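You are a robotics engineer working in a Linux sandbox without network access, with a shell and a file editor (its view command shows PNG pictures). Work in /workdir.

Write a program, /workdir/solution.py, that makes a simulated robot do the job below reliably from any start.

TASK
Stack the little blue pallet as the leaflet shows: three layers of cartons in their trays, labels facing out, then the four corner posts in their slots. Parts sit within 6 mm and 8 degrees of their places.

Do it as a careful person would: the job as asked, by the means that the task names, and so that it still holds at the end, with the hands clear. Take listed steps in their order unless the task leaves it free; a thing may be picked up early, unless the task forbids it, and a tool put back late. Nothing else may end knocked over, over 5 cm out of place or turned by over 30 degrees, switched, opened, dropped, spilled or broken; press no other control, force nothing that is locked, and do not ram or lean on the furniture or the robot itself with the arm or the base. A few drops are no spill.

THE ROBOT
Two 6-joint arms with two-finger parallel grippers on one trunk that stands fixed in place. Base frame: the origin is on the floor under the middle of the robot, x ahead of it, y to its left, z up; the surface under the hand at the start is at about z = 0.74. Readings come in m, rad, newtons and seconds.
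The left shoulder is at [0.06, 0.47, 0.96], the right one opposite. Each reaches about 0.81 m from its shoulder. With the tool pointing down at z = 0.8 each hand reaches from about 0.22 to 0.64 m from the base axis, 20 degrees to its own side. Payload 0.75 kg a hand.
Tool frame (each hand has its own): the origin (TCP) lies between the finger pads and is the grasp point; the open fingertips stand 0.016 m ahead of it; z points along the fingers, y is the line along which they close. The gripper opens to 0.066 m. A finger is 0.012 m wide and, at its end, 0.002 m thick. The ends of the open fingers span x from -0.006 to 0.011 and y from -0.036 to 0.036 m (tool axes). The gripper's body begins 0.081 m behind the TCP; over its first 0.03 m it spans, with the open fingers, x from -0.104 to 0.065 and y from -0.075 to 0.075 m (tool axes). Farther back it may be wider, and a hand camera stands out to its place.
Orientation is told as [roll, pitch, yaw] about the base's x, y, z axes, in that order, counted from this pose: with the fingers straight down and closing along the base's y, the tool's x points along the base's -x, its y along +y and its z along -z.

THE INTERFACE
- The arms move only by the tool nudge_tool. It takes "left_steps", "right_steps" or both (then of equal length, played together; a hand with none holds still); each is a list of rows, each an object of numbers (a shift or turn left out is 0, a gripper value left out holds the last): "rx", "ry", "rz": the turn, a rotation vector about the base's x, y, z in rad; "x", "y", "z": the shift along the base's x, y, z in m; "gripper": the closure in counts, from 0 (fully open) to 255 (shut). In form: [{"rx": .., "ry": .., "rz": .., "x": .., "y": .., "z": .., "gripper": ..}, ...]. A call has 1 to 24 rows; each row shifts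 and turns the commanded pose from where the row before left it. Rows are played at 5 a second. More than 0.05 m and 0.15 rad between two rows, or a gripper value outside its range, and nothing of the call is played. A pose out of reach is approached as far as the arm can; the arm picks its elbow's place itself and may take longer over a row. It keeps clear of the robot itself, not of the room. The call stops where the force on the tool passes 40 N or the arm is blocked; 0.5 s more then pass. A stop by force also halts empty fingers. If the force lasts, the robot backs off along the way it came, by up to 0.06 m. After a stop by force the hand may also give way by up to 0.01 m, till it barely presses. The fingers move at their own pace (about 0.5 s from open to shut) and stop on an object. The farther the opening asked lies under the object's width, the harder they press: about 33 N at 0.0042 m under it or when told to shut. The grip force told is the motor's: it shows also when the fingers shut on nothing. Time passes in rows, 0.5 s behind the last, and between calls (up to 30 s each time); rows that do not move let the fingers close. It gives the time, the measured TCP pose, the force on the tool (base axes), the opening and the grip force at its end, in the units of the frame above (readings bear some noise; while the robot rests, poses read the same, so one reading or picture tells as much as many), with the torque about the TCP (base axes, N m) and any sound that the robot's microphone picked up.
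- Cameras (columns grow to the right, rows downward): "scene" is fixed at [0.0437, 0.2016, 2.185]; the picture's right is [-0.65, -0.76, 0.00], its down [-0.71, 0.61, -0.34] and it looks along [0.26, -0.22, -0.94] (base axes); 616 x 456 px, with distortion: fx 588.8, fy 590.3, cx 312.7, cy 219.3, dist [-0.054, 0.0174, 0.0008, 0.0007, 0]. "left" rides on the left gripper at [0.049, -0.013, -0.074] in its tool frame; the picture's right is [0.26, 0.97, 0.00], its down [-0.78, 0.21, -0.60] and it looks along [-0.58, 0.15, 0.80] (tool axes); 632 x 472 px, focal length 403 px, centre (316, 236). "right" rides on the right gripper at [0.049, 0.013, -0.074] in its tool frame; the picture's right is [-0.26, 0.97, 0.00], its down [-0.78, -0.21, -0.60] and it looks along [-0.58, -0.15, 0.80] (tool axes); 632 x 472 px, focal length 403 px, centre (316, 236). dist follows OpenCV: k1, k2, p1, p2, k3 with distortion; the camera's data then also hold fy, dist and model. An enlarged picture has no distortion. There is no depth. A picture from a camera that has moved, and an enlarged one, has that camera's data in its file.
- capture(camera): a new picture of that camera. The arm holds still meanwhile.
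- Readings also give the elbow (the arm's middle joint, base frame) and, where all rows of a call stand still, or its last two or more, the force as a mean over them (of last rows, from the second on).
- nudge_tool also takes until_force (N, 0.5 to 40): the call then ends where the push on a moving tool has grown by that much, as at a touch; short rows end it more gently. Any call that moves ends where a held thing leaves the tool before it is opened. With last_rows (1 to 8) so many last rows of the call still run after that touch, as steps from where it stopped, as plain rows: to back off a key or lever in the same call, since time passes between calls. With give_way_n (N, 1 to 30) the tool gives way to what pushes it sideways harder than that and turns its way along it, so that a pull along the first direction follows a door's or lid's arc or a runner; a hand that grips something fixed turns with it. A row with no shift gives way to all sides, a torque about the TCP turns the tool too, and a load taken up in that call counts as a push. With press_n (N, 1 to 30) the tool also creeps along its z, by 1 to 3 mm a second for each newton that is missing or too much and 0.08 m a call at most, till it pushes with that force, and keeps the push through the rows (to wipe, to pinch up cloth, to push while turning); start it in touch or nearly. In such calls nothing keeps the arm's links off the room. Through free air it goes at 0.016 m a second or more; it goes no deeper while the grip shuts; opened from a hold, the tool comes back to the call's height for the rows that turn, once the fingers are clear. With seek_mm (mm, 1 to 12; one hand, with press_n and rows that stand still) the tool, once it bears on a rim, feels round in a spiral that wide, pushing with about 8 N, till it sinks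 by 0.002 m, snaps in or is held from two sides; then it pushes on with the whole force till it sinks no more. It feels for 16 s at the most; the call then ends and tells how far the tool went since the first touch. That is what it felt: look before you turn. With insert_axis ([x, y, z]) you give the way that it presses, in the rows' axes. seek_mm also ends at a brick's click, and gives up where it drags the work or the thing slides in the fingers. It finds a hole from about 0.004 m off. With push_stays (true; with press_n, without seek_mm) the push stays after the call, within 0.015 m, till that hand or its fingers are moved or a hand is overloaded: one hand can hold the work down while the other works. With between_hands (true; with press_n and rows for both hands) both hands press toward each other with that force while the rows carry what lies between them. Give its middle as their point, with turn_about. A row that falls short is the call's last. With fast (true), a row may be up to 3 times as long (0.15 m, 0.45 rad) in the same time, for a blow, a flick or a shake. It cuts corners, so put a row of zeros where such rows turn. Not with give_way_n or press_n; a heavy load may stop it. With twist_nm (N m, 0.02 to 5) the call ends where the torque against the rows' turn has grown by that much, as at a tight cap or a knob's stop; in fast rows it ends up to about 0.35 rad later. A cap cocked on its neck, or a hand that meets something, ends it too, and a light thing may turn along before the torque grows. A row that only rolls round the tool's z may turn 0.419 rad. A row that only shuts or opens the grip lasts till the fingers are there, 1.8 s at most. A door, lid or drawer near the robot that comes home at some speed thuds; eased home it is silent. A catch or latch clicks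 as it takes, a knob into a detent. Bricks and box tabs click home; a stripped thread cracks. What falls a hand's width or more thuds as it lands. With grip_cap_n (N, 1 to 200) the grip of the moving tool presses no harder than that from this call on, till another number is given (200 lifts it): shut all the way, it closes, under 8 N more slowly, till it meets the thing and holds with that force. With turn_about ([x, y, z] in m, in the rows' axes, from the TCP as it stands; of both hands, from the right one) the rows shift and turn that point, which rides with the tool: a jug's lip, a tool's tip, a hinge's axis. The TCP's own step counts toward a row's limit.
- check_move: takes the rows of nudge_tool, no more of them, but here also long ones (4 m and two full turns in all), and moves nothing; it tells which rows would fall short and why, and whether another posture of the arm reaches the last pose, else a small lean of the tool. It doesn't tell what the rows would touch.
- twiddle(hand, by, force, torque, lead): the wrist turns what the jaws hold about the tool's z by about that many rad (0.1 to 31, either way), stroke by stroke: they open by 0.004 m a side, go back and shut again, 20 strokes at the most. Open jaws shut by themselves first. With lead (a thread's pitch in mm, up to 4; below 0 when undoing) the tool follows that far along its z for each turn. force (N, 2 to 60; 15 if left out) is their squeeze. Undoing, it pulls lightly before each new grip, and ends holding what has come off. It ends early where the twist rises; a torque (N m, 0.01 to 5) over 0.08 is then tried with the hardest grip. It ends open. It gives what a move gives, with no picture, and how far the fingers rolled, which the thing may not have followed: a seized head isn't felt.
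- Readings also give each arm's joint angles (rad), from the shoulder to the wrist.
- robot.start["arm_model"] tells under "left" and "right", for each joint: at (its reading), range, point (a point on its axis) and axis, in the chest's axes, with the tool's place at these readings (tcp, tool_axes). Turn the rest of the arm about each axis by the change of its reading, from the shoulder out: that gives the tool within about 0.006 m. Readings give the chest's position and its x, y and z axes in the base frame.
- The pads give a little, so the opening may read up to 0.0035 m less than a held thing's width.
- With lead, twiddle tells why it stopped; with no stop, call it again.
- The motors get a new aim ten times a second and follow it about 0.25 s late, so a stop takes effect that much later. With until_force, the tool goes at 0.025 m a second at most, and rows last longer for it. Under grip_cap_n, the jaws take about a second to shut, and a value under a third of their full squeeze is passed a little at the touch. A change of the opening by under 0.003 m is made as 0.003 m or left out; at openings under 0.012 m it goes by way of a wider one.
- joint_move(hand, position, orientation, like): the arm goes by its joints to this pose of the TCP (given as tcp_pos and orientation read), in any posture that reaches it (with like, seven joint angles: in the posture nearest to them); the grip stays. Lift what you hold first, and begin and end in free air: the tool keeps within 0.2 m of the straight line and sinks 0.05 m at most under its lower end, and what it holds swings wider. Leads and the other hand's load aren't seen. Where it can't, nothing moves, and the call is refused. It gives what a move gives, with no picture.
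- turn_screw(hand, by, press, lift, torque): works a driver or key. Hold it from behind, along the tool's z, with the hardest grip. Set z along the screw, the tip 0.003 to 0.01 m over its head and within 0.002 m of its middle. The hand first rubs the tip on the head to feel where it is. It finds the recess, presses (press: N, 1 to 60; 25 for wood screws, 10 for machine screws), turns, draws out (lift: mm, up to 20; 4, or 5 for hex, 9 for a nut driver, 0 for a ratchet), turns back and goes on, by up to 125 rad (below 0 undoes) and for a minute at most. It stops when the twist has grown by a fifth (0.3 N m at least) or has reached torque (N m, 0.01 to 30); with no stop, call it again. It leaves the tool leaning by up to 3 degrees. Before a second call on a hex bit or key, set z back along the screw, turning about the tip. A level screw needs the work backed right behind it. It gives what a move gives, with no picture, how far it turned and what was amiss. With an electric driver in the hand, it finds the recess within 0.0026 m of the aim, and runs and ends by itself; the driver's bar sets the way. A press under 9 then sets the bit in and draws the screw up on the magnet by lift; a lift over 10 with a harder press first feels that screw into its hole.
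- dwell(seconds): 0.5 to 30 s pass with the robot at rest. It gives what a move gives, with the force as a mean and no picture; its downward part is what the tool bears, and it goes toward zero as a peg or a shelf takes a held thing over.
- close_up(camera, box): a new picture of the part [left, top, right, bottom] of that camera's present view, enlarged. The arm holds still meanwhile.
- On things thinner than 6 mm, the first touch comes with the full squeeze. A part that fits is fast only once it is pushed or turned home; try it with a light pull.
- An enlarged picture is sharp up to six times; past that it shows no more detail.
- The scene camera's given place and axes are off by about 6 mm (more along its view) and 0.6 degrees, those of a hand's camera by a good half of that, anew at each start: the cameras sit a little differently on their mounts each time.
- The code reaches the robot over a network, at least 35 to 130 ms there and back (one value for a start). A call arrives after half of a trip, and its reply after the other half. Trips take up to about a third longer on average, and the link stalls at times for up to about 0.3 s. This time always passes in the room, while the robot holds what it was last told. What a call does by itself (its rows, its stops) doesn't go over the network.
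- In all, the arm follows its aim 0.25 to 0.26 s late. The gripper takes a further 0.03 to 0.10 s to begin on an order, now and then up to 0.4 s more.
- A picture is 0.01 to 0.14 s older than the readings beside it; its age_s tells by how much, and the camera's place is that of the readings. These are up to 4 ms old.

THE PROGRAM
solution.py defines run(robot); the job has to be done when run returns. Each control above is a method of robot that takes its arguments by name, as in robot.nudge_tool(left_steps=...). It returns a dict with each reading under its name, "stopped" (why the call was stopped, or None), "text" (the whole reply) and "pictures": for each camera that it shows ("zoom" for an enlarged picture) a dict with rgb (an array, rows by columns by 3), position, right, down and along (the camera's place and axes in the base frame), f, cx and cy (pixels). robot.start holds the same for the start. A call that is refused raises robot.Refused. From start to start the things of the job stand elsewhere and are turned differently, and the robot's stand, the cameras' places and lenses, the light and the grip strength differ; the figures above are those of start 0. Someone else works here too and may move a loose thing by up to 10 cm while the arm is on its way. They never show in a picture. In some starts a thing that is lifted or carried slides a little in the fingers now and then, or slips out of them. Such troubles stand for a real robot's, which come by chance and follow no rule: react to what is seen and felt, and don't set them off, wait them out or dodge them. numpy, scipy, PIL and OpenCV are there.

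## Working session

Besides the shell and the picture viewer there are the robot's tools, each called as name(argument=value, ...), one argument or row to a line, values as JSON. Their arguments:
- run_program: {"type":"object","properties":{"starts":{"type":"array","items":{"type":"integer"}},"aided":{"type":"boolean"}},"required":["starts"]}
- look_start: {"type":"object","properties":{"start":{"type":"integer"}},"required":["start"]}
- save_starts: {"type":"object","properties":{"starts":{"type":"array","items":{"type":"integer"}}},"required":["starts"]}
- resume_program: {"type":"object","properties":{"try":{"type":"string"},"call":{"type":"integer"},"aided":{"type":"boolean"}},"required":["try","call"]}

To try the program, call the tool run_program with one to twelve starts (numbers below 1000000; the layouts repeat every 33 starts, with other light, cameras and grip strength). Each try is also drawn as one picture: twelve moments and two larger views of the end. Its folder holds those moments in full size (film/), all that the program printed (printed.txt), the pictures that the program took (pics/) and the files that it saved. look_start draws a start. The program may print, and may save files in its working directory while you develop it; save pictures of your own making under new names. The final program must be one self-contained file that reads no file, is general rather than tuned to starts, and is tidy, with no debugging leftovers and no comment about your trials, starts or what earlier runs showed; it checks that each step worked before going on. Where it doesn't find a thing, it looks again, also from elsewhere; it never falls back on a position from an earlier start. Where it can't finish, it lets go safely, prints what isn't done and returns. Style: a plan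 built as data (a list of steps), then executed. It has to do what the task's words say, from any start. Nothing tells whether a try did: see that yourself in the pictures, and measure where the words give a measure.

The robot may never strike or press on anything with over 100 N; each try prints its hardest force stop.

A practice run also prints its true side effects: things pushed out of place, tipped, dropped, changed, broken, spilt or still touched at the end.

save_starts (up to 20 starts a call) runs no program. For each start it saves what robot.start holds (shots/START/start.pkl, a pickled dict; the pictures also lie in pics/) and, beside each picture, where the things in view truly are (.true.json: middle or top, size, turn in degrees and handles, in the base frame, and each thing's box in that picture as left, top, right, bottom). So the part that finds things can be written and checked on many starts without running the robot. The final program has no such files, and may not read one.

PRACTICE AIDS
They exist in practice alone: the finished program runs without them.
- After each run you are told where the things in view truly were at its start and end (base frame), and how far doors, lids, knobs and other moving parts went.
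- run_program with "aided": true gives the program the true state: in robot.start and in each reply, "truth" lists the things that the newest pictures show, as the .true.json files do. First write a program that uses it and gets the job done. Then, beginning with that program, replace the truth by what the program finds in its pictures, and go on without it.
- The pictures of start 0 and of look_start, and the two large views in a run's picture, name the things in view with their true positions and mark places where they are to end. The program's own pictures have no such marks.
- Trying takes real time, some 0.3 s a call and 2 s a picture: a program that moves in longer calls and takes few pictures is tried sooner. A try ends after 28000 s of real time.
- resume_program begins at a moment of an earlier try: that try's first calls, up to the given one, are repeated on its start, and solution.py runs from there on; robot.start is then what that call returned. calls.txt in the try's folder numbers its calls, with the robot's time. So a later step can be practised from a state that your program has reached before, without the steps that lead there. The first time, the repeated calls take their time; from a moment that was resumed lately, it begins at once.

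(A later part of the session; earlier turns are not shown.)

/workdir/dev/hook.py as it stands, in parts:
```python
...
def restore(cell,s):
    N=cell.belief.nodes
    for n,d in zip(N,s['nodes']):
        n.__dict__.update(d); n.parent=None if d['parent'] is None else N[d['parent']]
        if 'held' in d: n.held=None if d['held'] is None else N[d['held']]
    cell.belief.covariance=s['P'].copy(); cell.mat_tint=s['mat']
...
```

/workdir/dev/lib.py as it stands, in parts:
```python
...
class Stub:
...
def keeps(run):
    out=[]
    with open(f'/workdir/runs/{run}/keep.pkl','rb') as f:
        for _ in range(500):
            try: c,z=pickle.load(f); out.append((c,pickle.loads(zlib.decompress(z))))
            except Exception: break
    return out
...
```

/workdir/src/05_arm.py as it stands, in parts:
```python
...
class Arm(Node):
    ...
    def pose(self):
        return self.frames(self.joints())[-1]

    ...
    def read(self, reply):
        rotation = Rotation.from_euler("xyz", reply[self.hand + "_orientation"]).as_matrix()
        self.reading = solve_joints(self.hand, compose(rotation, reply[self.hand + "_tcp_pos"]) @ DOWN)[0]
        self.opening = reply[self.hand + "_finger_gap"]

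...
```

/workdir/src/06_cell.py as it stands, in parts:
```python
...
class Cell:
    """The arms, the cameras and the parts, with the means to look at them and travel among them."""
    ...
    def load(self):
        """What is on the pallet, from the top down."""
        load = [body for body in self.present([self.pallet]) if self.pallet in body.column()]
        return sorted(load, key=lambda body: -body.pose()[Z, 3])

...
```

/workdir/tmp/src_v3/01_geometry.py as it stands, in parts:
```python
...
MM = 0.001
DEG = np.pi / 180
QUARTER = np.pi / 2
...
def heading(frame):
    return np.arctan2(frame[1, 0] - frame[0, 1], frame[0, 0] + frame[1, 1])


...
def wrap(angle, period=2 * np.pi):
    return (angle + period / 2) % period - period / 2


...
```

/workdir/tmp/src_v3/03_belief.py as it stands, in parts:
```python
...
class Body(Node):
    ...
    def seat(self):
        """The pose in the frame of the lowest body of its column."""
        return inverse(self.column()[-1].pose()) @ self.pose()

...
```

```bash
cd /workdir && cat src/08_skills.py src/09_job.py
```

```text
# ---------------------------------------------------------------- handling the parts

IN_HAND = np.r_[np.array([0.8, 0.5, 0.8]) * MM, np.array([0.8, 1.2, 0.8]) * DEG]
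SLIDE = np.r_[np.array([3, 0.5, 3]) * MM, np.array([1, 4, 1]) * DEG]
SET_DOWN = {"post": doubt(1.2, 1.5, 1.2, 2), **dict.fromkeys(("tray", *CARTONS), doubt(1.5, 0.3, 0.25, 1.5))}
POKES = np.array([(0, 0)] * 3 + [radius * np.array([np.cos(2.4 * k), np.sin(2.4 * k)])
                                 for k, radius in enumerate(np.linspace(0.7, 2, 13))]) * MM


def raised(frame, height):
    return shift(z=height) @ frame


def foot(body):
    """The lower corners of a body, in its own frame."""
    corners = body.shape.corners()
    return corners[corners[:, Z] == 0]


def pinch(body):
    """The frame of the fingertips, in that of the body between them."""
    return inverse(body.local) @ shift(*FINGERTIP)


def grips(arm, body):
    return arm.opening > max(HANDLING[body.kind].width - 5 * MM, 0.6 * MM)


class Handler:
    """Picks parts up and puts them down, looking before and after."""

    def __init__(self, cell, planner):
        self.cell, self.planner = cell, planner

    def pick(self, arm, body, grasp):
        cell, handling, planned = self.cell, HANDLING[body.kind], body.pose()
        ready = arm.reach(planned @ grasp.tool @ STAND_OFF)
        cell.travel(arm, ready, grasp.opening)
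        if not cell.look(arm, body):
            self.find(arm, body)
            cell.travel(arm, ready, grasp.opening)
        if apart(body.pose(), planned) > 0.02 or not self.planner.allows(arm, body, body.pose(), grasp):
            raise Setback(f"the {body.kind} has to be taken in another way")
        tool = body.pose() @ grasp.tool
        arm.glide([tool @ shift(z=-0.03), tool])
        if arm.settle(tool, 1.5 * MM, tries=3) > 4 * MM:
            raise Setback(f"the fingers do not get round the {body.kind}")
        arm.grip(0)
        if not grips(arm, body) or arm.opening > handling.width + (18 if grasp.square is not grasp.tool else 2) * MM:
            raise Setback(f"the fingers did not close on the {body.kind}")
        local = inverse(arm.pose()) @ body.pose()
        if arm.opening < handling.width + 1 * MM:
            local = displace(twist_of(local @ grasp.tool) * [1, 0, 1, 0, 1, 0]) @ inverse(grasp.square)
        if body in cell.load():
            self.jostle()
        body.attach(arm, local, np.zeros(6))
        body.loosen(IN_HAND, pinch(body))
        arm.held = body
        arm.glide(raised(arm.pose(), handling.hover))

    def find(self, arm, body):
        """Looks from farther off for a part that does not show under the hand."""
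        base = body.column()[-1]
        before = base.pose()
        if not self.cell.inspect(arm, body):
            if base is body or not base.lost and apart(base.pose(), before) < 0.01:
                self.cell.lose(body)
            raise Setback(f"the {body.kind} is not where it should be")

    def check_load(self, arm):
        """Measures how the load sits in the fingers, and what else shows. Returns the parts found."""
        cell, body, view = self.cell, arm.held, arm.photograph()
        if not grips(arm, body):
            raise Setback(f"the {body.kind} has slipped out of the fingers")
        found = []
        for slide in (0.15, 1, 2.5)[:1 if body.kind == "tray" else 3]:
            if not found:
                body.loosen(SLIDE * slide, pinch(body))
                found += [body] * bool(cell.measure(view, body, max_reach=130))
        found += cell.review(view)
        cell.study(view, found)
        return found

    def holding(self, arm, target):
        """The tool pose that puts the load at a target."""
        return target @ inverse(arm.held.local)

    def bring(self, arm, target, tolerance, tries=4):
        """Moves the load until its foot is within a tolerance of a pose."""
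        arm.settle(self.holding(arm, target), tolerance, carry(arm.held.local, foot(arm.held)), tries)

    def offsets(self, arm, target):
        return carry(arm.held.pose(), foot(arm.held)) - carry(target, foot(arm.held))

    def sink(self, arm, target, press=0.0):
        """Moves the load gently down to a pose, or a little past it; tells how high above the pose it stays."""
        arm.glide(self.holding(arm, raised(target, -press)), GENTLE, free=False)
        return self.offsets(arm, target)[:, Z].mean()

    def lower(self, arm, target, tolerances=()):
        """Brings the load all but to rest, anew for each tolerance that it misses; tells how high it stays."""
        for tolerance in (*tolerances, np.inf):
            for press in (0, 2 * MM, 4 * MM):
                height = self.sink(arm, target, press)
                if height < 1.5 * MM:
                    break
            if height > 1.5 * MM or norm(self.offsets(arm, target)[:, :2], axis=1).max() < tolerance:
                return height
            arm.glide(raised(arm.pose(), 0.003), GENTLE)

    def release(self, arm, support, target):
        """Opens the fingers, draws back and looks at the part."""
        body, pose = arm.held, arm.held.pose()
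        resting = target if body.kind == "post" and support else upright(*pose[:2, 3], heading(pose), target[Z, 3])
        if body.kind == "tray" and support:
            resting = support.nearest_twin(resting)
        arm.grip(HANDLING[body.kind].grasps[0].opening)
        arm.held = None
        body.attach(support, resting if support is None else inverse(support.pose()) @ resting, SET_DOWN[body.kind])
        arm.glide(arm.pose() @ STAND_OFF)
        if not self.cell.look(arm, body):
            self.find(arm, body)

    def set_down(self, arm, spot):
        body = arm.held
        self.cell.travel(arm, arm.reach(self.holding(arm, raised(spot, HANDLING[body.kind].hover))))
        self.check_load(arm)
        self.bring(arm, raised(spot, 0.008), 3 * MM, 2)
        if self.lower(arm, spot) > 0.009:
            raise Setback(f"something is under the {body.kind}")
        self.release(arm, None, spot)

    def let_go(self, arm):
        """The last resort: lowers the load until it meets something, and opens the fingers."""
        for _ in range(40):
            if self.sink(arm, raised(arm.held.pose(), -0.008)) > 0.005:
                break
        arm.grip(min(arm.opening + 0.014, WIDE_OPEN))
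        self.cell.lose(arm.held)
        arm.held = None
        arm.glide(arm.pose() @ STAND_OFF)

    def jostle(self, force=1.0):
        """Allows for the pallet and its top layer having been nudged."""
        self.cell.pallet.loosen(force * doubt(0.3, 0, 0, 0.15))
        for body in self.cell.top_layer():
            body.loosen(force * doubt(0.5, 0.05, 0.05, 0.4))

    def approach(self, arm, target):
        """Carries the load to above the stack, so that the stack shows beside it, and checks both."""
        body, tool = arm.held, self.holding(arm, target)
        side = np.sign(0.01 * HANDS[arm.hand] - body.local[Y, 3])
        across = (self.cell.pallet.pose() - tool @ shift(y=0.03 * side))[:2, 3]
        poses = np.array([shift(*share * across, height) @ tool for share, height in grid((1, 0.7, 0.3, 0), (0.1, 0.07))])
        joints, reached = arm.solve(poses)
        found = []
        for goal in joints[reached][::3]:
            self.cell.travel(arm, goal)
            found = self.check_load(arm)
            if any(part is not body for part in found):
                break
        else:
            if reached.any():
                raise Setback("the stack does not show where it should be")
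        if not self.planner.allows(arm, body, target, present_grasp(body)):
            raise Setback(f"the {body.kind} has slid too far in the fingers")

    def stack_tray(self, arm, support, seat):
        def goal(height):
            return self.cell.pallet.pose() @ raised(seat, height)

        self.approach(arm, goal(0))
        self.cell.travel(arm, arm.reach(self.holding(arm, goal(0.04))))
        arm.glide(self.holding(arm, goal(0.008)))
        self.check_load(arm)
        height = self.lower(arm, goal(0), np.array([0.7, 0.8, 0.9, 1.1, 1.4]) * MM)
        self.jostle()
        if height > 0.007:
            raise Setback("the tray does not go down")
        self.release(arm, support, goal(0))

    def stack_carton(self, arm, tray, seat):
        """Comes down outside the neighbours, moves in to pass the tray's rim, and sets the carton down."""
        carton, local = arm.held, raised(seat, -tray.seat()[Z, 3])

        def goal(height, outward=0.0):
            return tray.pose() @ shift(*outward * np.sign(seat[:2, 3]), height) @ local

        self.approach(arm, goal(0))
        self.cell.travel(arm, arm.reach(self.holding(arm, goal(0.052, 0.006))))
        arm.glide([self.holding(arm, goal(height, 0.006)) for height in (0.045, 0.021)])
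        for inward in (1.2 * MM, 2.8 * MM, 4.5 * MM):
            if carton not in self.check_load(arm):
                raise Setback("the carton does not sit in the fingers as it should")
            self.bring(arm, goal(0.018, -inward), 1.5 * MM, 3)
            if self.sink(arm, goal(0.005, -inward)) < 3.5 * MM and self.lower(arm, goal(0), [2 * MM]) < 4 * MM:
                self.jostle()
                return self.release(arm, tray, goal(0))
            arm.glide(raised(arm.pose(), 0.012))
            self.jostle(4)
        raise Setback("the carton does not go down")

    def insert_post(self, arm, pallet, seat):
        """Lines the foot up with its slot by eye and pokes, in a widening ring, until it goes in."""
        post = arm.held

        def goal(height, aside=(0.0, 0.0)):
            return pallet.pose() @ seat @ shift(*aside, (DECK - SLOT_FLOOR) * MM + height)

        self.cell.travel(arm, arm.reach(self.holding(arm, goal(0.011, (0.012, 0.012)))))
        found = self.check_load(arm)
        if post not in found or len(found) < 2 or not self.planner.allows(arm, post, goal(-0.022), present_grasp(post)):
            raise Setback("the post cannot be lined up with its slot")
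        for aside in POKES:
            for _ in range(3):
                self.bring(arm, goal(0.004, aside), 0.6 * MM, 2)
                self.check_load(arm)
                if norm(self.offsets(arm, goal(0, aside)).mean(0)[:2]) < 0.8 * MM:
                    break
            if self.sink(arm, goal(0, aside), 0.005) < -0.002 and self.sink(arm, goal(0, aside), 0.013) < -0.008:
                break
            arm.glide(raised(arm.pose(), 0.004 - min(self.offsets(arm, goal(0))[:, Z].mean(), 0)), GENTLE)
            self.jostle()
            self.check_load(arm)
        else:
            raise Setback("the post does not find its slot")
        self.sink(arm, pallet.pose() @ seat, 0.002)
        self.jostle()
        self.release(arm, pallet, pallet.pose() @ seat)

    def drag(self, stroke):
        """Presses the fingertips lightly on top of a body and draws it along."""
        cell, (_, arm, body, tools, opening) = self.cell, stroke
        start = body.pose()
        cell.travel(arm, arm.reach(raised(tools[0], 0.04)), max(opening, 0.04))
        if not cell.look(arm, body):
            self.find(arm, body)
            cell.travel(arm, arm.reach(raised(tools[0], 0.04)), max(opening, 0.04))
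        if apart(body.pose(), start) > 0.012:
            raise Setback(f"the {body.kind} is not where it was")
        tools = shift(*(body.pose() - start)[:3, 3]) @ tools
        arm.glide(raised(tools[0], 0.012), opening=opening)
        arm.glide([raised(tools[0], 0.004), raised(tools[0], -0.009)], free=False)
        arm.glide(raised(tools, -0.009), 0.012, free=False)
        body.attach(None, flattened(shift(*(arm.pose() - tools[0])[:3, 3]) @ body.pose()), doubt(10, 0.3, 0.15, 8))
        arm.rise(0.04)
        if not cell.inspect(arm, body, 0.28):
            cell.lose(body)
            raise Setback(f"the {body.kind} did not follow the hand")


# ---------------------------------------------------------------- the job

Slot = namedtuple("Slot", "kind pose under")
Step = namedtuple("Step", "name action slot")
LAYERS = (("brown", 1), ("yellow", -1), ("brown", 1))
ATTEMPTS = 8


def poses_for(body, slot):
    """The ways in which a body may sit in a slot; a carton has its label on the slot's +y side."""
    quarters = range(4) if body.kind == "tray" else [2 * (body.kind in CARTONS and body.label < 0)]
    return [slot.pose @ turn(Z, k * QUARTER) for k in quarters]


def misfit(body, slot):
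    """How far a stacked body's middle is from its place, and by what angle it is turned."""
    middle = shift(*body.shape.corners().mean(0))
    twists = [twist_of(inverse(pose @ middle) @ body.seat() @ middle) for pose in poses_for(body, slot)]
    return min(((norm(twist[:3]), norm(twist[3:])) for twist in twists), key=lambda pair: pair[1])


def fits(body, slot, leeway):
    """Whether a body sits well: neatly with no leeway, just within the job's measure with a leeway of 1."""
    distance, angle = misfit(body, slot)
    overhang = np.abs(carry(body.seat(), foot(body))[:, :2]).max() - body.shape.high[:, X].max()
    return (distance < (3.6 + 2 * leeway) * MM and angle < (4 + 3.5 * leeway) * DEG
            and (body.kind != "tray" or overhang < (1.1 + 2.9 * leeway) * MM))


class Job:
    """The steps of the plan. Each one looks at the state of things first, so it can be begun again."""

    def __init__(self, robot, slots):
        self.cell, self.slots = Cell(robot), slots
        self.planner = Planner(self.cell)
        self.handler = Handler(self.cell, self.planner)
        self.calibrated, self.home, self.placings = [], None, {id(slot): 0 for slot in slots}

    def take_stock(self):
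        cell = self.cell
        cell.survey_from_above()
        for arm in 2 * list(cell.arms.values()):
            if arm not in self.calibrated:
                self.calibrated += [arm] * cell.calibrate(arm)
            if arm not in self.calibrated:
                cell.sweep()
        cell.sweep()
        if cell.pallet.lost or len(self.calibrated) < len(cell.arms):
            raise Setback("the pallet is not to be seen")
        self.home = cell.pallet.pose()

    def account_for_all(self):
        self.cell.glance()
        if any(not body.searched for body in self.cell.missing()):
            self.cell.search()
        if self.cell.pallet.lost:
            self.cell.pallet.searched = False
            raise Setback("the pallet is not to be seen")

    def set_aside(self, moves):
        move = first_move(moves)
        self.handler.pick(move.arm, move.body, move.grasp)
        self.handler.set_down(move.arm, move.target)

    def fetch_pallet(self):
        cell, planner = self.cell, self.planner
        self.account_for_all()
        planner.choose_way()
        for _ in range(10):
            blockers = planner.blockers(planner.way)
            if not blockers:
                break
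            self.set_aside(planner.stop_over(body) for body in blockers)
            self.account_for_all()
        if planner.blockers(planner.way) != []:
            raise Setback("the pallet's way is not clear")
        for goal in (planner.way[len(planner.way) // 2 - 1], planner.way[-1]):
            for _ in range(4):
                if apart(cell.pallet.pose(), goal) > 0.014:
                    self.handler.drag(first_move([planner.stroke(cell.pallet, goal)]))
        if apart(cell.pallet.pose(), planner.way[-1]) > 0.025:
            raise Setback("the pallet does not come")
        planner.way = []

    def occupant(self, slot):
        near = [body for body in self.cell.load() if body.kind == slot.kind and misfit(body, slot)[0] < 0.025]
        return near[0] if near else None

    def holds(self, slot, leeway=1.0):
        return slot is None or self.occupant(slot) is not None and fits(self.occupant(slot), slot, leeway)

    def in_the_way(self, slot):
        """What has to come off the pallet before a slot can be worked on, from the top down."""
        seated = [self.occupant(other) for other in self.slots]
        return [body for body in self.cell.load() if body not in seated
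                or "post" not in (body.kind, slot.kind) and body.seat()[Z, 3] > slot.pose[Z, 3] + 1.5 * MM
                and body is not self.occupant(slot)]

    def fill(self, slot):
        """Gets a part of the right kind into a slot, by way of the table if no single move does it."""
        cell, planner = self.cell, self.planner
        for _ in range(20):
            if self.holds(slot, min(self.placings[id(slot)] / 8, 1)) or not self.holds(slot.under):
                return
            self.account_for_all()
            if self.in_the_way(slot):
                self.set_aside([planner.stop_over(self.in_the_way(slot)[0])])
                continue
            loose = [body for body in cell.present(cell.load()) if body.kind == slot.kind]
            loose.sort(key=lambda body: apart(body.pose(), cell.pallet.pose()))
            choice = [self.occupant(slot)] if self.occupant(slot) else loose
            targets = {body: [cell.pallet.pose() @ pose for pose in poses_for(body, slot)] for body in choice}
            moves = [planner.direct(body, targets[body]) for body in choice]
            move = cheapest([m._replace(cost=m.cost + 12 * apart(m.body.pose(), cell.pallet.pose())) for m in moves if m])
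            if move is None:
                self.bring_nearer(choice, targets)
            elif slot.kind in CARTONS and abs(move.body.label) < LABEL_SURE:
                if not cell.read_label(move.body):
                    self.set_aside([planner.stop_over(move.body)])
            else:
                self.place(move, slot)
        raise Setback(f"no {slot.kind} stays in its place")

    def bring_nearer(self, choice, targets):
        """Moves one of some parts to a better place on the table: by carrying it or, if none can be, by drawing it."""
        move = next(filter(None, (self.planner.stop_over(body, targets[body]) for body in choice)), None)
        if move is not None:
            self.set_aside([move])
        else:
            far = [body for body in choice if body.kind in CARTONS and body.parent is None]
            self.handler.drag(first_move(self.planner.draw_in(body) for body in far))

    def place(self, move, slot):
        cell, handler = self.cell, self.handler
        seat = inverse(cell.pallet.pose()) @ move.target
        support = cell.pallet if slot.under is None else self.occupant(slot.under)
        put = {"tray": handler.stack_tray, "post": handler.insert_post}.get(slot.kind, handler.stack_carton)
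        handler.pick(move.arm, move.body, move.grasp)
        put(move.arm, support, seat)
        self.placings[id(slot)] += 1
        cell.survey_stack(move.arm)

    def recover(self):
        """Gets the hands empty and up after a setback, and sees whether the stack has suffered."""
        cell = self.cell
        for arm in cell.arms.values():
            if arm.held is not None and not grips(arm, arm.held):
                cell.lose(arm.held)
                arm.held = None
            if arm.held is None and arm.opening < 0.055:
                arm.grip(min(arm.opening + 0.014, WIDE_OPEN))
            if cell.clearance(arm, arm.joints(), cell.obstacles()) < 0.015:
                arm.rise(0.035)
            if arm.held is not None:
                self.handler.set_down(arm, first_move([self.planner.stop_over(arm.held, holder=arm)]).target)
        if cell.load():
            cell.survey_stack(self.planner.builder)

    def stand_clear(self):
        for arm in self.cell.arms.values():
            self.cell.park(arm)

    def withdraw(self):
        """Ends safely when the job cannot be finished."""
        for arm in self.cell.arms.values():
            if arm.held is not None:
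                self.handler.let_go(arm)
        self.stand_clear()


def make_plan():
    plan = [Step("find the parts", Job.take_stock, None), Step("draw the pallet within reach", Job.fetch_pallet, None)]
    tray = None
    for layer, (colour, mirror) in enumerate(LAYERS):
        floor = (DECK + layer * (TRAY_FLOOR + CARTON_HEIGHT)) * MM
        tray = Slot("tray", shift(z=floor), tray)
        plan.append(Step(f"tray {layer + 1}", Job.fill, tray))
        for k in range(4):
            pose = turn(Z, -mirror * k * QUARTER) @ shift(mirror * 23 * MM, 43 * MM, floor + TRAY_FLOOR * MM)
            plan.append(Step(f"carton {k + 1} of layer {layer + 1}", Job.fill, Slot(colour, pose, tray)))
    for corner in range(4):
        plan.append(Step(f"post {corner + 1}", Job.fill, Slot("post", post_seat(corner, 76, SLOT_FLOOR), None)))
    return plan + [Step("stand clear", Job.stand_clear, None)]


def carry_out(job, step):
    trouble = None
    for _ in range(ATTEMPTS):
        try:
            if trouble is not None:
                job.recover()
            return step.action(job, *[step.slot] * (step.slot is not None))
        except (Setback, job.cell.robot.Refused, np.linalg.LinAlgError) as setback:
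            trouble = setback
    raise GiveUp(trouble)


def run(robot):
    plan = make_plan()
    job, done = Job(robot, [step.slot for step in plan if step.slot]), 0
    try:
        for _ in range(3 * len(plan)):
            carry_out(job, plan[done])
            done = next((k for k in range(done + 1) if not job.holds(plan[k].slot)), done + 1)
            if done == len(plan):
                print("The pallet is stacked.")
                return
        raise GiveUp("the stack keeps shifting")
    except GiveUp as reason:
        print(f"Stopped because {reason}. Not done: {', '.join(step.name for step in plan[done:])}.")
    with contextlib.suppress(Setback, robot.Refused):
        job.withdraw()
```

```bash
cd /workdir && cat dev/full.py dev/build.py dev/show.sh dev/lib.py; ls dev runs runs/019*33 | head -100
```

```text
_run=run
def _wrap(cls,fn,before=None,after=None):
    f=getattr(cls,fn)
    def g(s,*a,**k):
        if before: before(s,*a,**k)
        r=f(s,*a,**k)
        if after: after(s,r,*a,**k)
        return r
    setattr(cls,fn,g)
def _gd(g): return 'tilt %.0f %s'%(lean(g.tool@DOWN)/DEG,'ROUGH' if g.rough else '')
_wrap(Handler,'pick',lambda s,arm,b,g:log('PICK',arm.hand,name(b),np.round(b.centre()[:2],2),_gd(g)),lambda s,r,arm,b,g:log('  gap %.1f'%(arm.opening/MM)))
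_wrap(Handler,'set_down',lambda s,arm,t:log('SETDOWN',np.round(t[:2,3],2)))
_wrap(Handler,'sink',None,lambda s,r,arm,t,*a:log('    sink %.1f'%(r/MM),(s.offsets(arm,t).mean(0)@t[:3,:2])/MM))
_wrap(Cell,'survey_stack',None,lambda s,r,arm:log('  stack',*['%s%s'%(name(b),np.round([b.seat()[0,3]/MM,b.seat()[1,3]/MM,wrap(heading(b.seat()),QUARTER)/DEG],1)) for b in s.top_layer()]))
_wrap(Cell,'lose',lambda s,b:log('LOSE',name(b)))
_wrap(Handler,'release',lambda s,arm,p,t:_STATE.update(b=arm.held),lambda s,r,arm,p,t:log('  released',name(_STATE['b']),mmdeg(inverse(p.pose()@_STATE.get('pl',np.eye(4)) if 0 else t)@_STATE['b'].pose())))
_wrap(Handler,'drag',lambda s,st:log('DRAG',st.arm.hand,name(st.body),st.body.centre()[:2]*1000,(st.tools[-1]-st.tools[0])[:2,3]*1000,'tilt %.0f'%(lean(st.tools[0]@DOWN)/DEG)),lambda s,r,st:log('DRAGGED',st.body.centre()[:2]*1000))
_wrap(Cell,'search',lambda s:log('SEARCH',[name(b) for b in s.missing()]),lambda s,r:log('SEARCHED',[name(b) for b in s.missing()]))
_wrap(Cell,'adopt',None,lambda s,r,v,b,g:log('ADOPT',name(b),r,g[:2,3]) if _STATE['pics']>8 else 0)
_co=carry_out
def _keep(job):
    with open('keep.pkl','ab') as f: _pk.dump((_STATE['calls'],_zl.compress(_pk.dumps(dict(s=snapshot(job.cell),home=job.home,step=_STATE['step'])),1)),f)
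def carry_out(job,step):
    _STATE['job']=job; _STATE['step']=step.name; _keep(job); log('STEP',step.name); _co(job,step)
def _summary():
    job=_STATE['job']; out=[]
    for sl in job.slots:
        b=job.occupant(sl)
        out.append('-' if b is None else '%s%.1f'%(b.kind[0],misfit(b,sl)[0]/MM))
    print('worst',max([o[1:] for o in out]),'placed',sum(o!='-' for o in out),'| setbacks',_STATE.get('sb',0)); log('SUMMARY',*out)
def body(robot):
    try: _run(robot)
    finally: _summary()
def run(robot): devrun(robot,body,2500)
import sys,glob
src=''.join(open(f).read() for f in sorted(glob.glob('/workdir/src/*.py')))
if sys.argv[1]!='final':
    src+=open('/workdir/dev/hook.py').read()+open('/workdir/dev/common.py').read()+open('/workdir/dev/'+sys.argv[1]+'.py').read()
compile(src,'solution.py','exec'); open('/workdir/solution.py','w').write(src); print(len(src.splitlines()),'lines')
#!/bin/bash
# show.sh run start [from to]: the main events of a log
awk -v a=${3:-0} -v b=${4:-99999} '$1>=a && $1<=b' /workdir/runs/$1_start$2/log.txt | grep -v -E '^ *[0-9.]+ c[0-9]+     |VIEW|  gap|^ *[0-9.]+ c[0-9]+ (pallet0|leaflet1|rack2|tray[0-9]|yellow[0-9]|brown[0-9]+|post[0-9]+|left|right) ' | cut -c1-${W:-120}
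import glob,pickle,json,os,zlib,sys,time
os.environ['OMP_NUM_THREADS']='1'
for _f in sorted(glob.glob('/workdir/src/*.py')): exec(compile(open(_f).read(),_f,'exec'))
exec(open('/workdir/dev/hook.py').read())
class Stub:
    class Refused(Exception): pass
    def __init__(s,start): s.start=pickle.load(open(f'/workdir/shots/{start%33}/start.pkl','rb'))
def layout(s):
    th={}
    for c in ['scene','left','right']:
        for t in json.load(open(f'/workdir/shots/{s}/pics/000_{c}.true.json'))['things']: th[(t['name'],tuple(t['centre']))]=t
    return list(th.values())
def snaps(run):
    out={}
    with open(glob.glob(f'/workdir/runs/{run}/snaps.pkl')[0],'rb') as f:
        for _ in range(5000):
            try: n,z=pickle.load(f); out[n]=z
            except Exception: break
    return out
def load_view(cell,z,state=True):
    d=pickle.loads(zlib.decompress(z))
    if state: restore(cell,d['s'])
    p=d['pic']; p['rgb']=cv2.imdecode(p['png'],1); v=View(p,cell.belief.nodes[d['cam']]); v.hidden=d['hidden']; _STATE['truth']=d['truth']; v.classify(d['mat']); return v,d
def undistorted(p):
    K=np.array([[p['f'],0,p['cx']-.5],[0,p['fy'],p['cy']-.5],[0,0,1]]); K2=K.copy(); K2[1,1]=p['f']
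    return dict(p,rgb=cv2.undistort(p['rgb'],K,np.array(p['dist'],float),None,K2))
def keeps(run):
    out=[]
    with open(f'/workdir/runs/{run}/keep.pkl','rb') as f:
        for _ in range(500):
            try: c,z=pickle.load(f); out.append((c,pickle.loads(zlib.decompress(z))))
            except Exception: break
    return out
def state(z): return pickle.loads(zlib.decompress(z))
dev:
ba1.py
ba2.py
ba3.py
ba4.py
base0.py
build.py
cal1.py
camstats.py
common.py
dog.py
e1.py
e2.py
e3.py
e4.py
e5.py
e6.py
err1.py
err2.py
err3.py
err4.py
err5.py
exp_drag.py
fr.py
fr2.py
fr3.py
full.py
geo.py
geo2.py
hook.py
kin0.py
lib.py
look.py
montage.py
mount.py
occ.py
pd.py
reach.py
reach2.py
rect.py
rk.py
rk2.py
show.sh
sim.py
simall.sh
stats.py
tile.py
vis0.py
x1.py
x2.py
x3.py
x4.py

runs:
002_start1
004_start1
005_start1
006_start3
006_start7
007_start7
008_start7
009_start12
009_start7
010_start12
010_start7
011_start7
012_start2
012_start7
013_start12
013_start7
014_start2
014_start7
015_start12
015_start5
015_start7
015_start9
016_start1
016_start12
016_start3
016_start5
016_start7
016_start9
017_start0
017_start1
017_start11
017_start14
017_start2
017_start3
017_start4
017_start6
017_start7
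017_start9
018_start1
018_start6
019_start103
019_start138
019_start176
019_start213
019_start248
019_start282
```

```bash
cd /workdir && cat dev/hook.py dev/common.py; ls runs/019_start355 | head -30; W=150 dev/show.sh 019 355 900 1150
```

```text
# ======== development hook (never in the final program)
import threading as _th, os as _os, sys as _sys, faulthandler as _fh, pickle as _pk, time as _time, types as _types, zlib as _zl, traceback as _tb
np.set_printoptions(precision=2,suppress=True,linewidth=220)
def _dog(seconds):
    def bite():
        log('WATCHDOG'); 
        try: _fh.dump_traceback(file=_LOG)
        except Exception: pass
        print('WATCHDOG',flush=True); _os._exit(3)
    t=_th.Timer(seconds,bite); t.daemon=True; t.start()
_LOG=None; _STATE=dict(clock=0,calls=0,pics=0,truth=None,cell=None,view=None,draw=None)
def log(*a):
    if _LOG: print('%6.1f c%d'%(_STATE['clock'],_STATE['calls']),*a,file=_LOG,flush=True)
    else: print(*a)
def name(b): return f"{b.kind}{_STATE['cell'].bodies.index(b)}"
def mmdeg(T): return twist_of(T)/doubt(1,1,1,1)
class _Robot:
    def __init__(s,r): s._r=r; s.start=r.start; s.Refused=r.Refused
    def __getattr__(s,k):
        f=getattr(s._r,k)
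        def call(**kw):
            r=f(**kw); _STATE['calls']+=1; _STATE['clock']=r.get('clock',_STATE['clock'])
            if r.get('truth'): _STATE['truth']=r['truth']
            if r.get('stopped'): log('STOPPED',r['stopped'],r['text'][:500])
            elif 'sound' in r.get('text','') or 'thud' in r.get('text',''): log('SOUND',r['text'][-300:])
            for p in r.get('pictures',{}).values(): _STATE['pic']=p
            _STATE['reply']=r
            return r
        return call
def snapshot(cell):
    idx={id(n):i for i,n in enumerate(cell.belief.nodes)}; out=[]
    for n in cell.belief.nodes:
        d={k:v for k,v in n.__dict__.items() if k not in('belief','robot','mount','camera','parent','held')}
        d['parent']=idx.get(id(n.parent)); 
        if isinstance(n,Arm): d['held']=idx.get(id(n.held))
        out.append(d)
    return dict(nodes=out,P=cell.belief.covariance.astype(np.float64),mat=cell.mat_tint,clock=_STATE['clock'],calls=_STATE['calls'])
def restore(cell,s):
    N=cell.belief.nodes
    for n,d in zip(N,s['nodes']):
        n.__dict__.update(d); n.parent=None if d['parent'] is None else N[d['parent']]
        if 'held' in d: n.held=None if d['held'] is None else N[d['held']]
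    cell.belief.covariance=s['P'].copy(); cell.mat_tint=s['mat']
def _flush():
    v=_STATE['view']
    if v is not None and v._n:
        cv2.imwrite('v%03d.jpg'%v._n,v._im,[1,80]); _STATE['view']=None
def _install(files=True):
    ci=Cell.__init__
    def init(s,robot): ci(s,robot); _STATE['cell']=s
    Cell.__init__=init
    vc=View.classify
    def classify(v,mat):
        vc(v,mat)
        if files: _flush()
        _STATE['pics']+=1; v._n=_STATE['pics']; _STATE['view']=v
        im=v.rgb[:,:,::-1].copy(); im[v.hidden>0]=(im[v.hidden>0]*.7+[60,0,0]).astype(np.uint8); v._im=cv2.resize(im,None,fx=1.5,fy=1.5,interpolation=cv2.INTER_CUBIC)
        c=_STATE['cell']; cam=c.belief.nodes.index(v.camera)
        log('VIEW',v._n,'cam',{3:'left',7:'right'}.get(cam,'scene'))
        if files:
            p={k:x for k,x in _STATE['pic'].items() if k!='rgb'}; p['png']=cv2.imencode('.png',v.rgb)[1]
            with open('snaps.pkl','ab') as f: _pk.dump((v._n,_zl.compress(_pk.dumps(dict(s=snapshot(c),cam=cam,pic=p,hidden=v.hidden,mat=mat,truth=_STATE['truth'])),1)),f)
    View.classify=classify
    cm=Cell.match
    def match(s,view,body,guess=None,max_reach=60):
        m=cm(s,view,body,guess,max_reach)
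        if m is not None and hasattr(view,'_im'):
            ok=convincing(m,0 if isinstance(body.parent,Arm) else .2); S=view.edge_samples(body.shape,m.pose,s.scene([body]))
            if S is not None:
                for p in view.project(carry(m.pose,S.points))[0]: cv2.circle(view._im,tuple(np.round((p*1.5+.25)*8).astype(int).tolist()),9,(0,255,0) if ok else (0,0,255),-1,shift=3)
            log('   ',name(body).ljust(9),'ok' if ok else 'NO','sh %.2f su %.2f L %3d chi %4.1f'%(m.share,m.support,m.length/MM,m.surprise),mmdeg(inverse(body.pose())@m.pose))
        elif max_reach==60: log('   ',name(body),'no match')
        return m
    Cell.match=match
    si=Setback.__init__
    def sinit(s,*a): si(s,*a); log('SETBACK',*a); _STATE['sb']=_STATE.get('sb',0)+1
    Setback.__init__=sinit
def report(cell):
    tr=_STATE['truth'] or []
    for b in cell.bodies:
        s=''
        if tr and not b.lost and b.kind not in('post','rack','leaflet'):
            t=min(tr,key=lambda t:norm(b.centre()-t['centre'])); s=f"err {(b.centre()-t['centre'])/MM} yaw {wrap(heading(b.pose())/DEG-t['yaw'],360/b.shape.symmetry):.1f}"
            if b.kind in CARTONS: s+=' label %.1f %s'%(b.label,'ok' if b.label*np.cos(heading(b.pose())-t['yaw']*DEG)<0 else 'WRONG' if b.label else '?')
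        log(name(b).ljust(9),'LOST' if b.lost else '',b.centre()*1000,'%.1f'%(heading(b.pose())/DEG),s)
    for a in cell.arms.values():
        P=cell.belief.covariance
        log(a.hand,'off',a.offsets/DEG,'base',mmdeg(inverse(SHOULDERS[a.hand])@a.parent.local),'mount',mmdeg(inverse(camera_mount(a.hand))@a.mount.local),'lag',a.extra_lag.ravel()/DEG)
def devrun(robot,body,seconds):
    global _LOG
    _LOG=open('log.txt','w'); _dog(seconds); _install(); _STATE['truth']=robot.start.get('truth'); t=_time.time()
    try: body(_Robot(robot))
    except Exception: log(_tb.format_exc()); print(_tb.format_exc()[-600:])
    _flush()
    if _STATE['cell']: report(_STATE['cell'])
    print('real %.0f s, cpu %.0f s, %d pictures'%(_time.time()-t,_time.process_time(),_STATE['pics']))
def truth_of(b):
    tr=_STATE['truth']; t=min(tr,key=lambda t:norm(b.centre()-t['centre'])); return t['centre'],t['yaw'],t['tilt']
def keep(cell):
    with open('keep.pkl','ab') as f: _pk.dump((_STATE['calls'],snapshot(cell)),f)
    log('KEEP')
def stock(robot):
    cell=Cell(robot); cell.survey_from_above()
    for arm in cell.arms.values(): cell.calibrate(arm)
    cell.sweep()
    return cell
def prepare(robot):
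    cell=stock(robot)
    P=Planner(cell); H=Handler(cell,P); P.choose_way(); log('way',P.way[3][:2,3],P.way[-1][:2,3])
    for _ in range(6):
        B=P.blockers(P.way)
        if not B: break
        m=cheapest([P.stop_over(b) for b in B[:3]]); log('MOVE',m.arm.hand,name(m.body),m.cost,m.target[:2,3])
        H.pick(m.arm,m.body,m.grasp); H.set_down(m.arm,m.target)
    for goal in (P.way[3],P.way[-1]):
        for _ in range(3):
            if apart(cell.pallet.pose(),goal)<.012: break
            H.drag_pallet(goal); log('dragged',cell.pallet.centre(),heading(cell.pallet.pose())/DEG)
    P.way=[]
    return cell,P,H
def zoom(arm,point,fn,half=60):
    v=_STATE['view']; p=v.project(point[None])[0][0]; p=np.clip(p,[half,half*.75],[632-half,472-half*.75])
    im=arm.robot.close_up(camera=arm.hand,box=[int(p[0]-half),int(p[1]-half*.75),int(p[0]+half),int(p[1]+half*.75)])['pictures']['zoom']['rgb']; cv2.imwrite(fn,im[:,:,::-1])
calls.txt
film
film.png
keep.pkl
log.txt
pics
printed.txt
snaps.pkl
solution.py
v001.jpg
v002.jpg
v003.jpg
v004.jpg
v005.jpg
v006.jpg
v007.jpg
v008.jpg
v009.jpg
v010.jpg
v011.jpg
v012.jpg
v013.jpg
v014.jpg
v015.jpg
v016.jpg
v017.jpg
v018.jpg
v019.jpg
v020.jpg
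v021.jpg
 905.1 c518 SETDOWN [0.3  0.07]
 919.1 c526   released brown12 [ 0.77  0.39  0.07 -0.    0.01 -0.11]
 919.1 c527 PICK right brown12 [0.31 0.07] tilt 12 
 958.3 c549   released brown12 [-0.25 -0.47  0.05 -0.05  0.07 -0.07]
 961.0 c551   stack tray4[ 0.  -0.6 -0.2] brown16[24.3 43.6 -0. ] brown12[-42.5  22.5  -0.3] brown10[-22.4 -44.5  -0.2] brown17[ 42.8 -22.6   0.1]
 961.0 c551 STEP post 1
 961.0 c552 PICK right post19 [ 0.46 -0.36] tilt 12 
 997.0 c577   released post19 [0.38 0.27 0.7  0.19 0.19 0.15]
1003.9 c581   stack tray4[ 0.  -0.2 -0.2] brown17[ 42.6 -22.2   0.2] brown16[24.3 43.9 -0. ] brown12[-42.4  22.5  -0.4] brown10[-22.5 -44.4  -0. ]
1003.9 c581 STEP post 2
1003.9 c582 PICK right post18 [ 0.52 -0.35] tilt 12 
1031.5 c599   released post18 [-0.41 -0.69  0.98  0.16  0.01  0.06]
1037.1 c603   stack tray4[-0.5  0.7  0.1] brown12[-43.2  23.1  -0.1] brown10[-22.7 -43.8   0.1] brown16[23.7 44.6  0.2] brown17[ 42.4 -21.6   0.3]
1037.1 c603 STEP tray 2
1037.1 c604 PICK right brown12 [ 0.35 -0.15] tilt 0 
1050.2 c610 SETDOWN [ 0.36 -0.28]
1060.8 c617   released brown12 [ 0.68 -0.52  0.03 -0.01  0.01  0.  ]
1060.8 c618 PICK right brown16 [ 0.33 -0.08] tilt 12 
1074.4 c624 SETDOWN [ 0.48 -0.25]
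1087.1 c632   released brown16 [-0.17  0.31  0.01  0.02 -0.    0.07]
1087.1 c633 PICK right brown10 [ 0.42 -0.13] tilt 12 
1101.6 c639 SETDOWN [ 0.38 -0.45]
1115.5 c647   released brown10 [-0.51 -0.65  0.05 -0.    0.01 -0.07]
1115.5 c648 PICK right brown17 [ 0.4  -0.06] tilt 0 
1133.6 c654 SETDOWN [ 0.53 -0.18]
1148.5 c663   released brown17 [ 1.57  0.59  0.01 -0.01  0.01 -0.08]
1148.5 c664 PICK right tray4 [ 0.37 -0.11] tilt 0 
```

```bash
cd /workdir && cat > tmp/series.py <<'EOF'
exec(open('/workdir/dev/lib.py').read())
run=sys.argv[1]; start=int(run.split('start')[1])
cell=Cell(Stub(start)); _STATE['cell']=cell
for c,d in keeps(run):
    restore(cell,d['s'])
    trays=sorted([b for b in cell.load() if b.kind=='tray'],key=lambda b:b.pose()[2,3])
    print('%6.0f'%d['s']['clock'],d['step'].ljust(22),' | '.join('%5.1f %5.1f %5.1f %5.1f'%(*(b.seat()[:3,3]/MM),wrap(heading(b.seat()),QUARTER)/DEG) for b in trays), '  P',np.round(cell.pallet.pose()[:3,3]/MM,1),'%.1f'%(heading(cell.pallet.pose())/DEG))
EOF
python tmp/series.py 019_start355 | head -30; cat runs/019_start355/printed.txt | tail -40
```

```text
     0 find the parts            P [0. 0. 0.] 0.0
    83 draw the pallet within reach    P [519.1 -21.7 739.9] 102.5
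   211 tray 1                    P [ 373.1 -105.3  739.9] 90.1
   238 carton 1 of layer 1      0.1   0.5  29.7  -0.0   P [ 373.  -105.3  739.8] 90.1
   267 carton 2 of layer 1      0.3   0.3  29.7   0.1   P [ 373.1 -105.4  739.8] 90.1
   301 carton 3 of layer 1      0.2   0.2  29.7   0.2   P [ 372.9 -105.2  739.7] 90.0
   339 carton 4 of layer 1      0.2   0.2  29.7   0.2   P [ 373.  -105.2  739.7] 90.1
   380 tray 2                   0.4   0.2  29.7   0.2   P [ 373.  -105.3  739.7] 90.0
   471 carton 1 of layer 2      0.3   0.1  29.6   0.2 |   0.5   1.1  72.9  -0.3   P [ 372.8 -105.4  739.7] 90.0
   500 carton 2 of layer 2      0.4   0.0  29.7   0.1 |   0.7   1.1  72.8  -0.3   P [ 372.8 -105.4  739.7] 90.0
   543 carton 3 of layer 2      0.4   0.2  29.7   0.1 |   0.5   1.1  72.8  -0.2   P [ 372.8 -105.4  739.7] 90.0
   586 carton 4 of layer 2      0.3   0.3  29.7   0.1 |   0.4   1.1  72.9  -0.3   P [ 372.8 -105.4  739.7] 90.0
   650 tray 3                   0.1   0.3  29.6  -0.1 |   0.5   1.4  72.8  -0.1   P [ 373.5 -105.4  739.6] 90.0
   740 carton 1 of layer 3      0.2   0.2  29.6   0.1 |   0.3   0.6  72.8  -0.1 |  -0.3  -0.3 116.0  -0.3   P [ 373.3 -105.5  739.6] 90.0
   777 carton 2 of layer 3      0.2   0.1  29.6   0.1 |   0.4   0.8  72.7  -0.1 |  -0.4  -0.5 115.9  -0.3   P [ 373.  -105.1  739.6] 90.0
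   810 carton 3 of layer 3      0.1   0.1  29.7   0.2 |   0.3   0.8  72.7  -0.1 |  -0.8  -0.5 115.9  -0.2   P [ 373.  -104.9  739.6] 90.0
   885 carton 4 of layer 3      0.2   0.1  29.8   0.1 |   0.4   0.9  72.7  -0.2 |  -0.3  -0.5 115.9  -0.2   P [ 373.1 -105.1  739.5] 90.0
   961 post 1                   0.2   0.1  29.8   0.1 |   0.4   0.9  72.7  -0.2 |   0.0  -0.6 115.9  -0.2   P [ 373.3 -105.3  739.5] 90.0
  1004 post 2                  -0.0   0.3  29.6   0.1 |   0.6   1.4  72.4  -0.2 |   0.0  -0.2 115.7  -0.2   P [ 373.3 -105.3  739.5] 90.0
  1037 tray 2                  -0.1   0.9  29.6   0.4 |  -0.8   4.2  72.8   0.6 |  -0.5   0.7 115.9   0.1   P [ 373.9 -104.9  739.5] 89.7
Stopped because no hand can take the part. Not done: tray 2, carton 1 of layer 2, carton 2 of layer 2, carton 3 of layer 2, carton 4 of layer 2, tray 3, carton 1 of layer 3, carton 2 of layer 3, carton 3 of layer 3, carton 4 of layer 3, post 1, post 2, post 3, post 4, stand clear.
worst  placed 0 | setbacks 9
real 1366 s, cpu 163 s, 209 pictures
```

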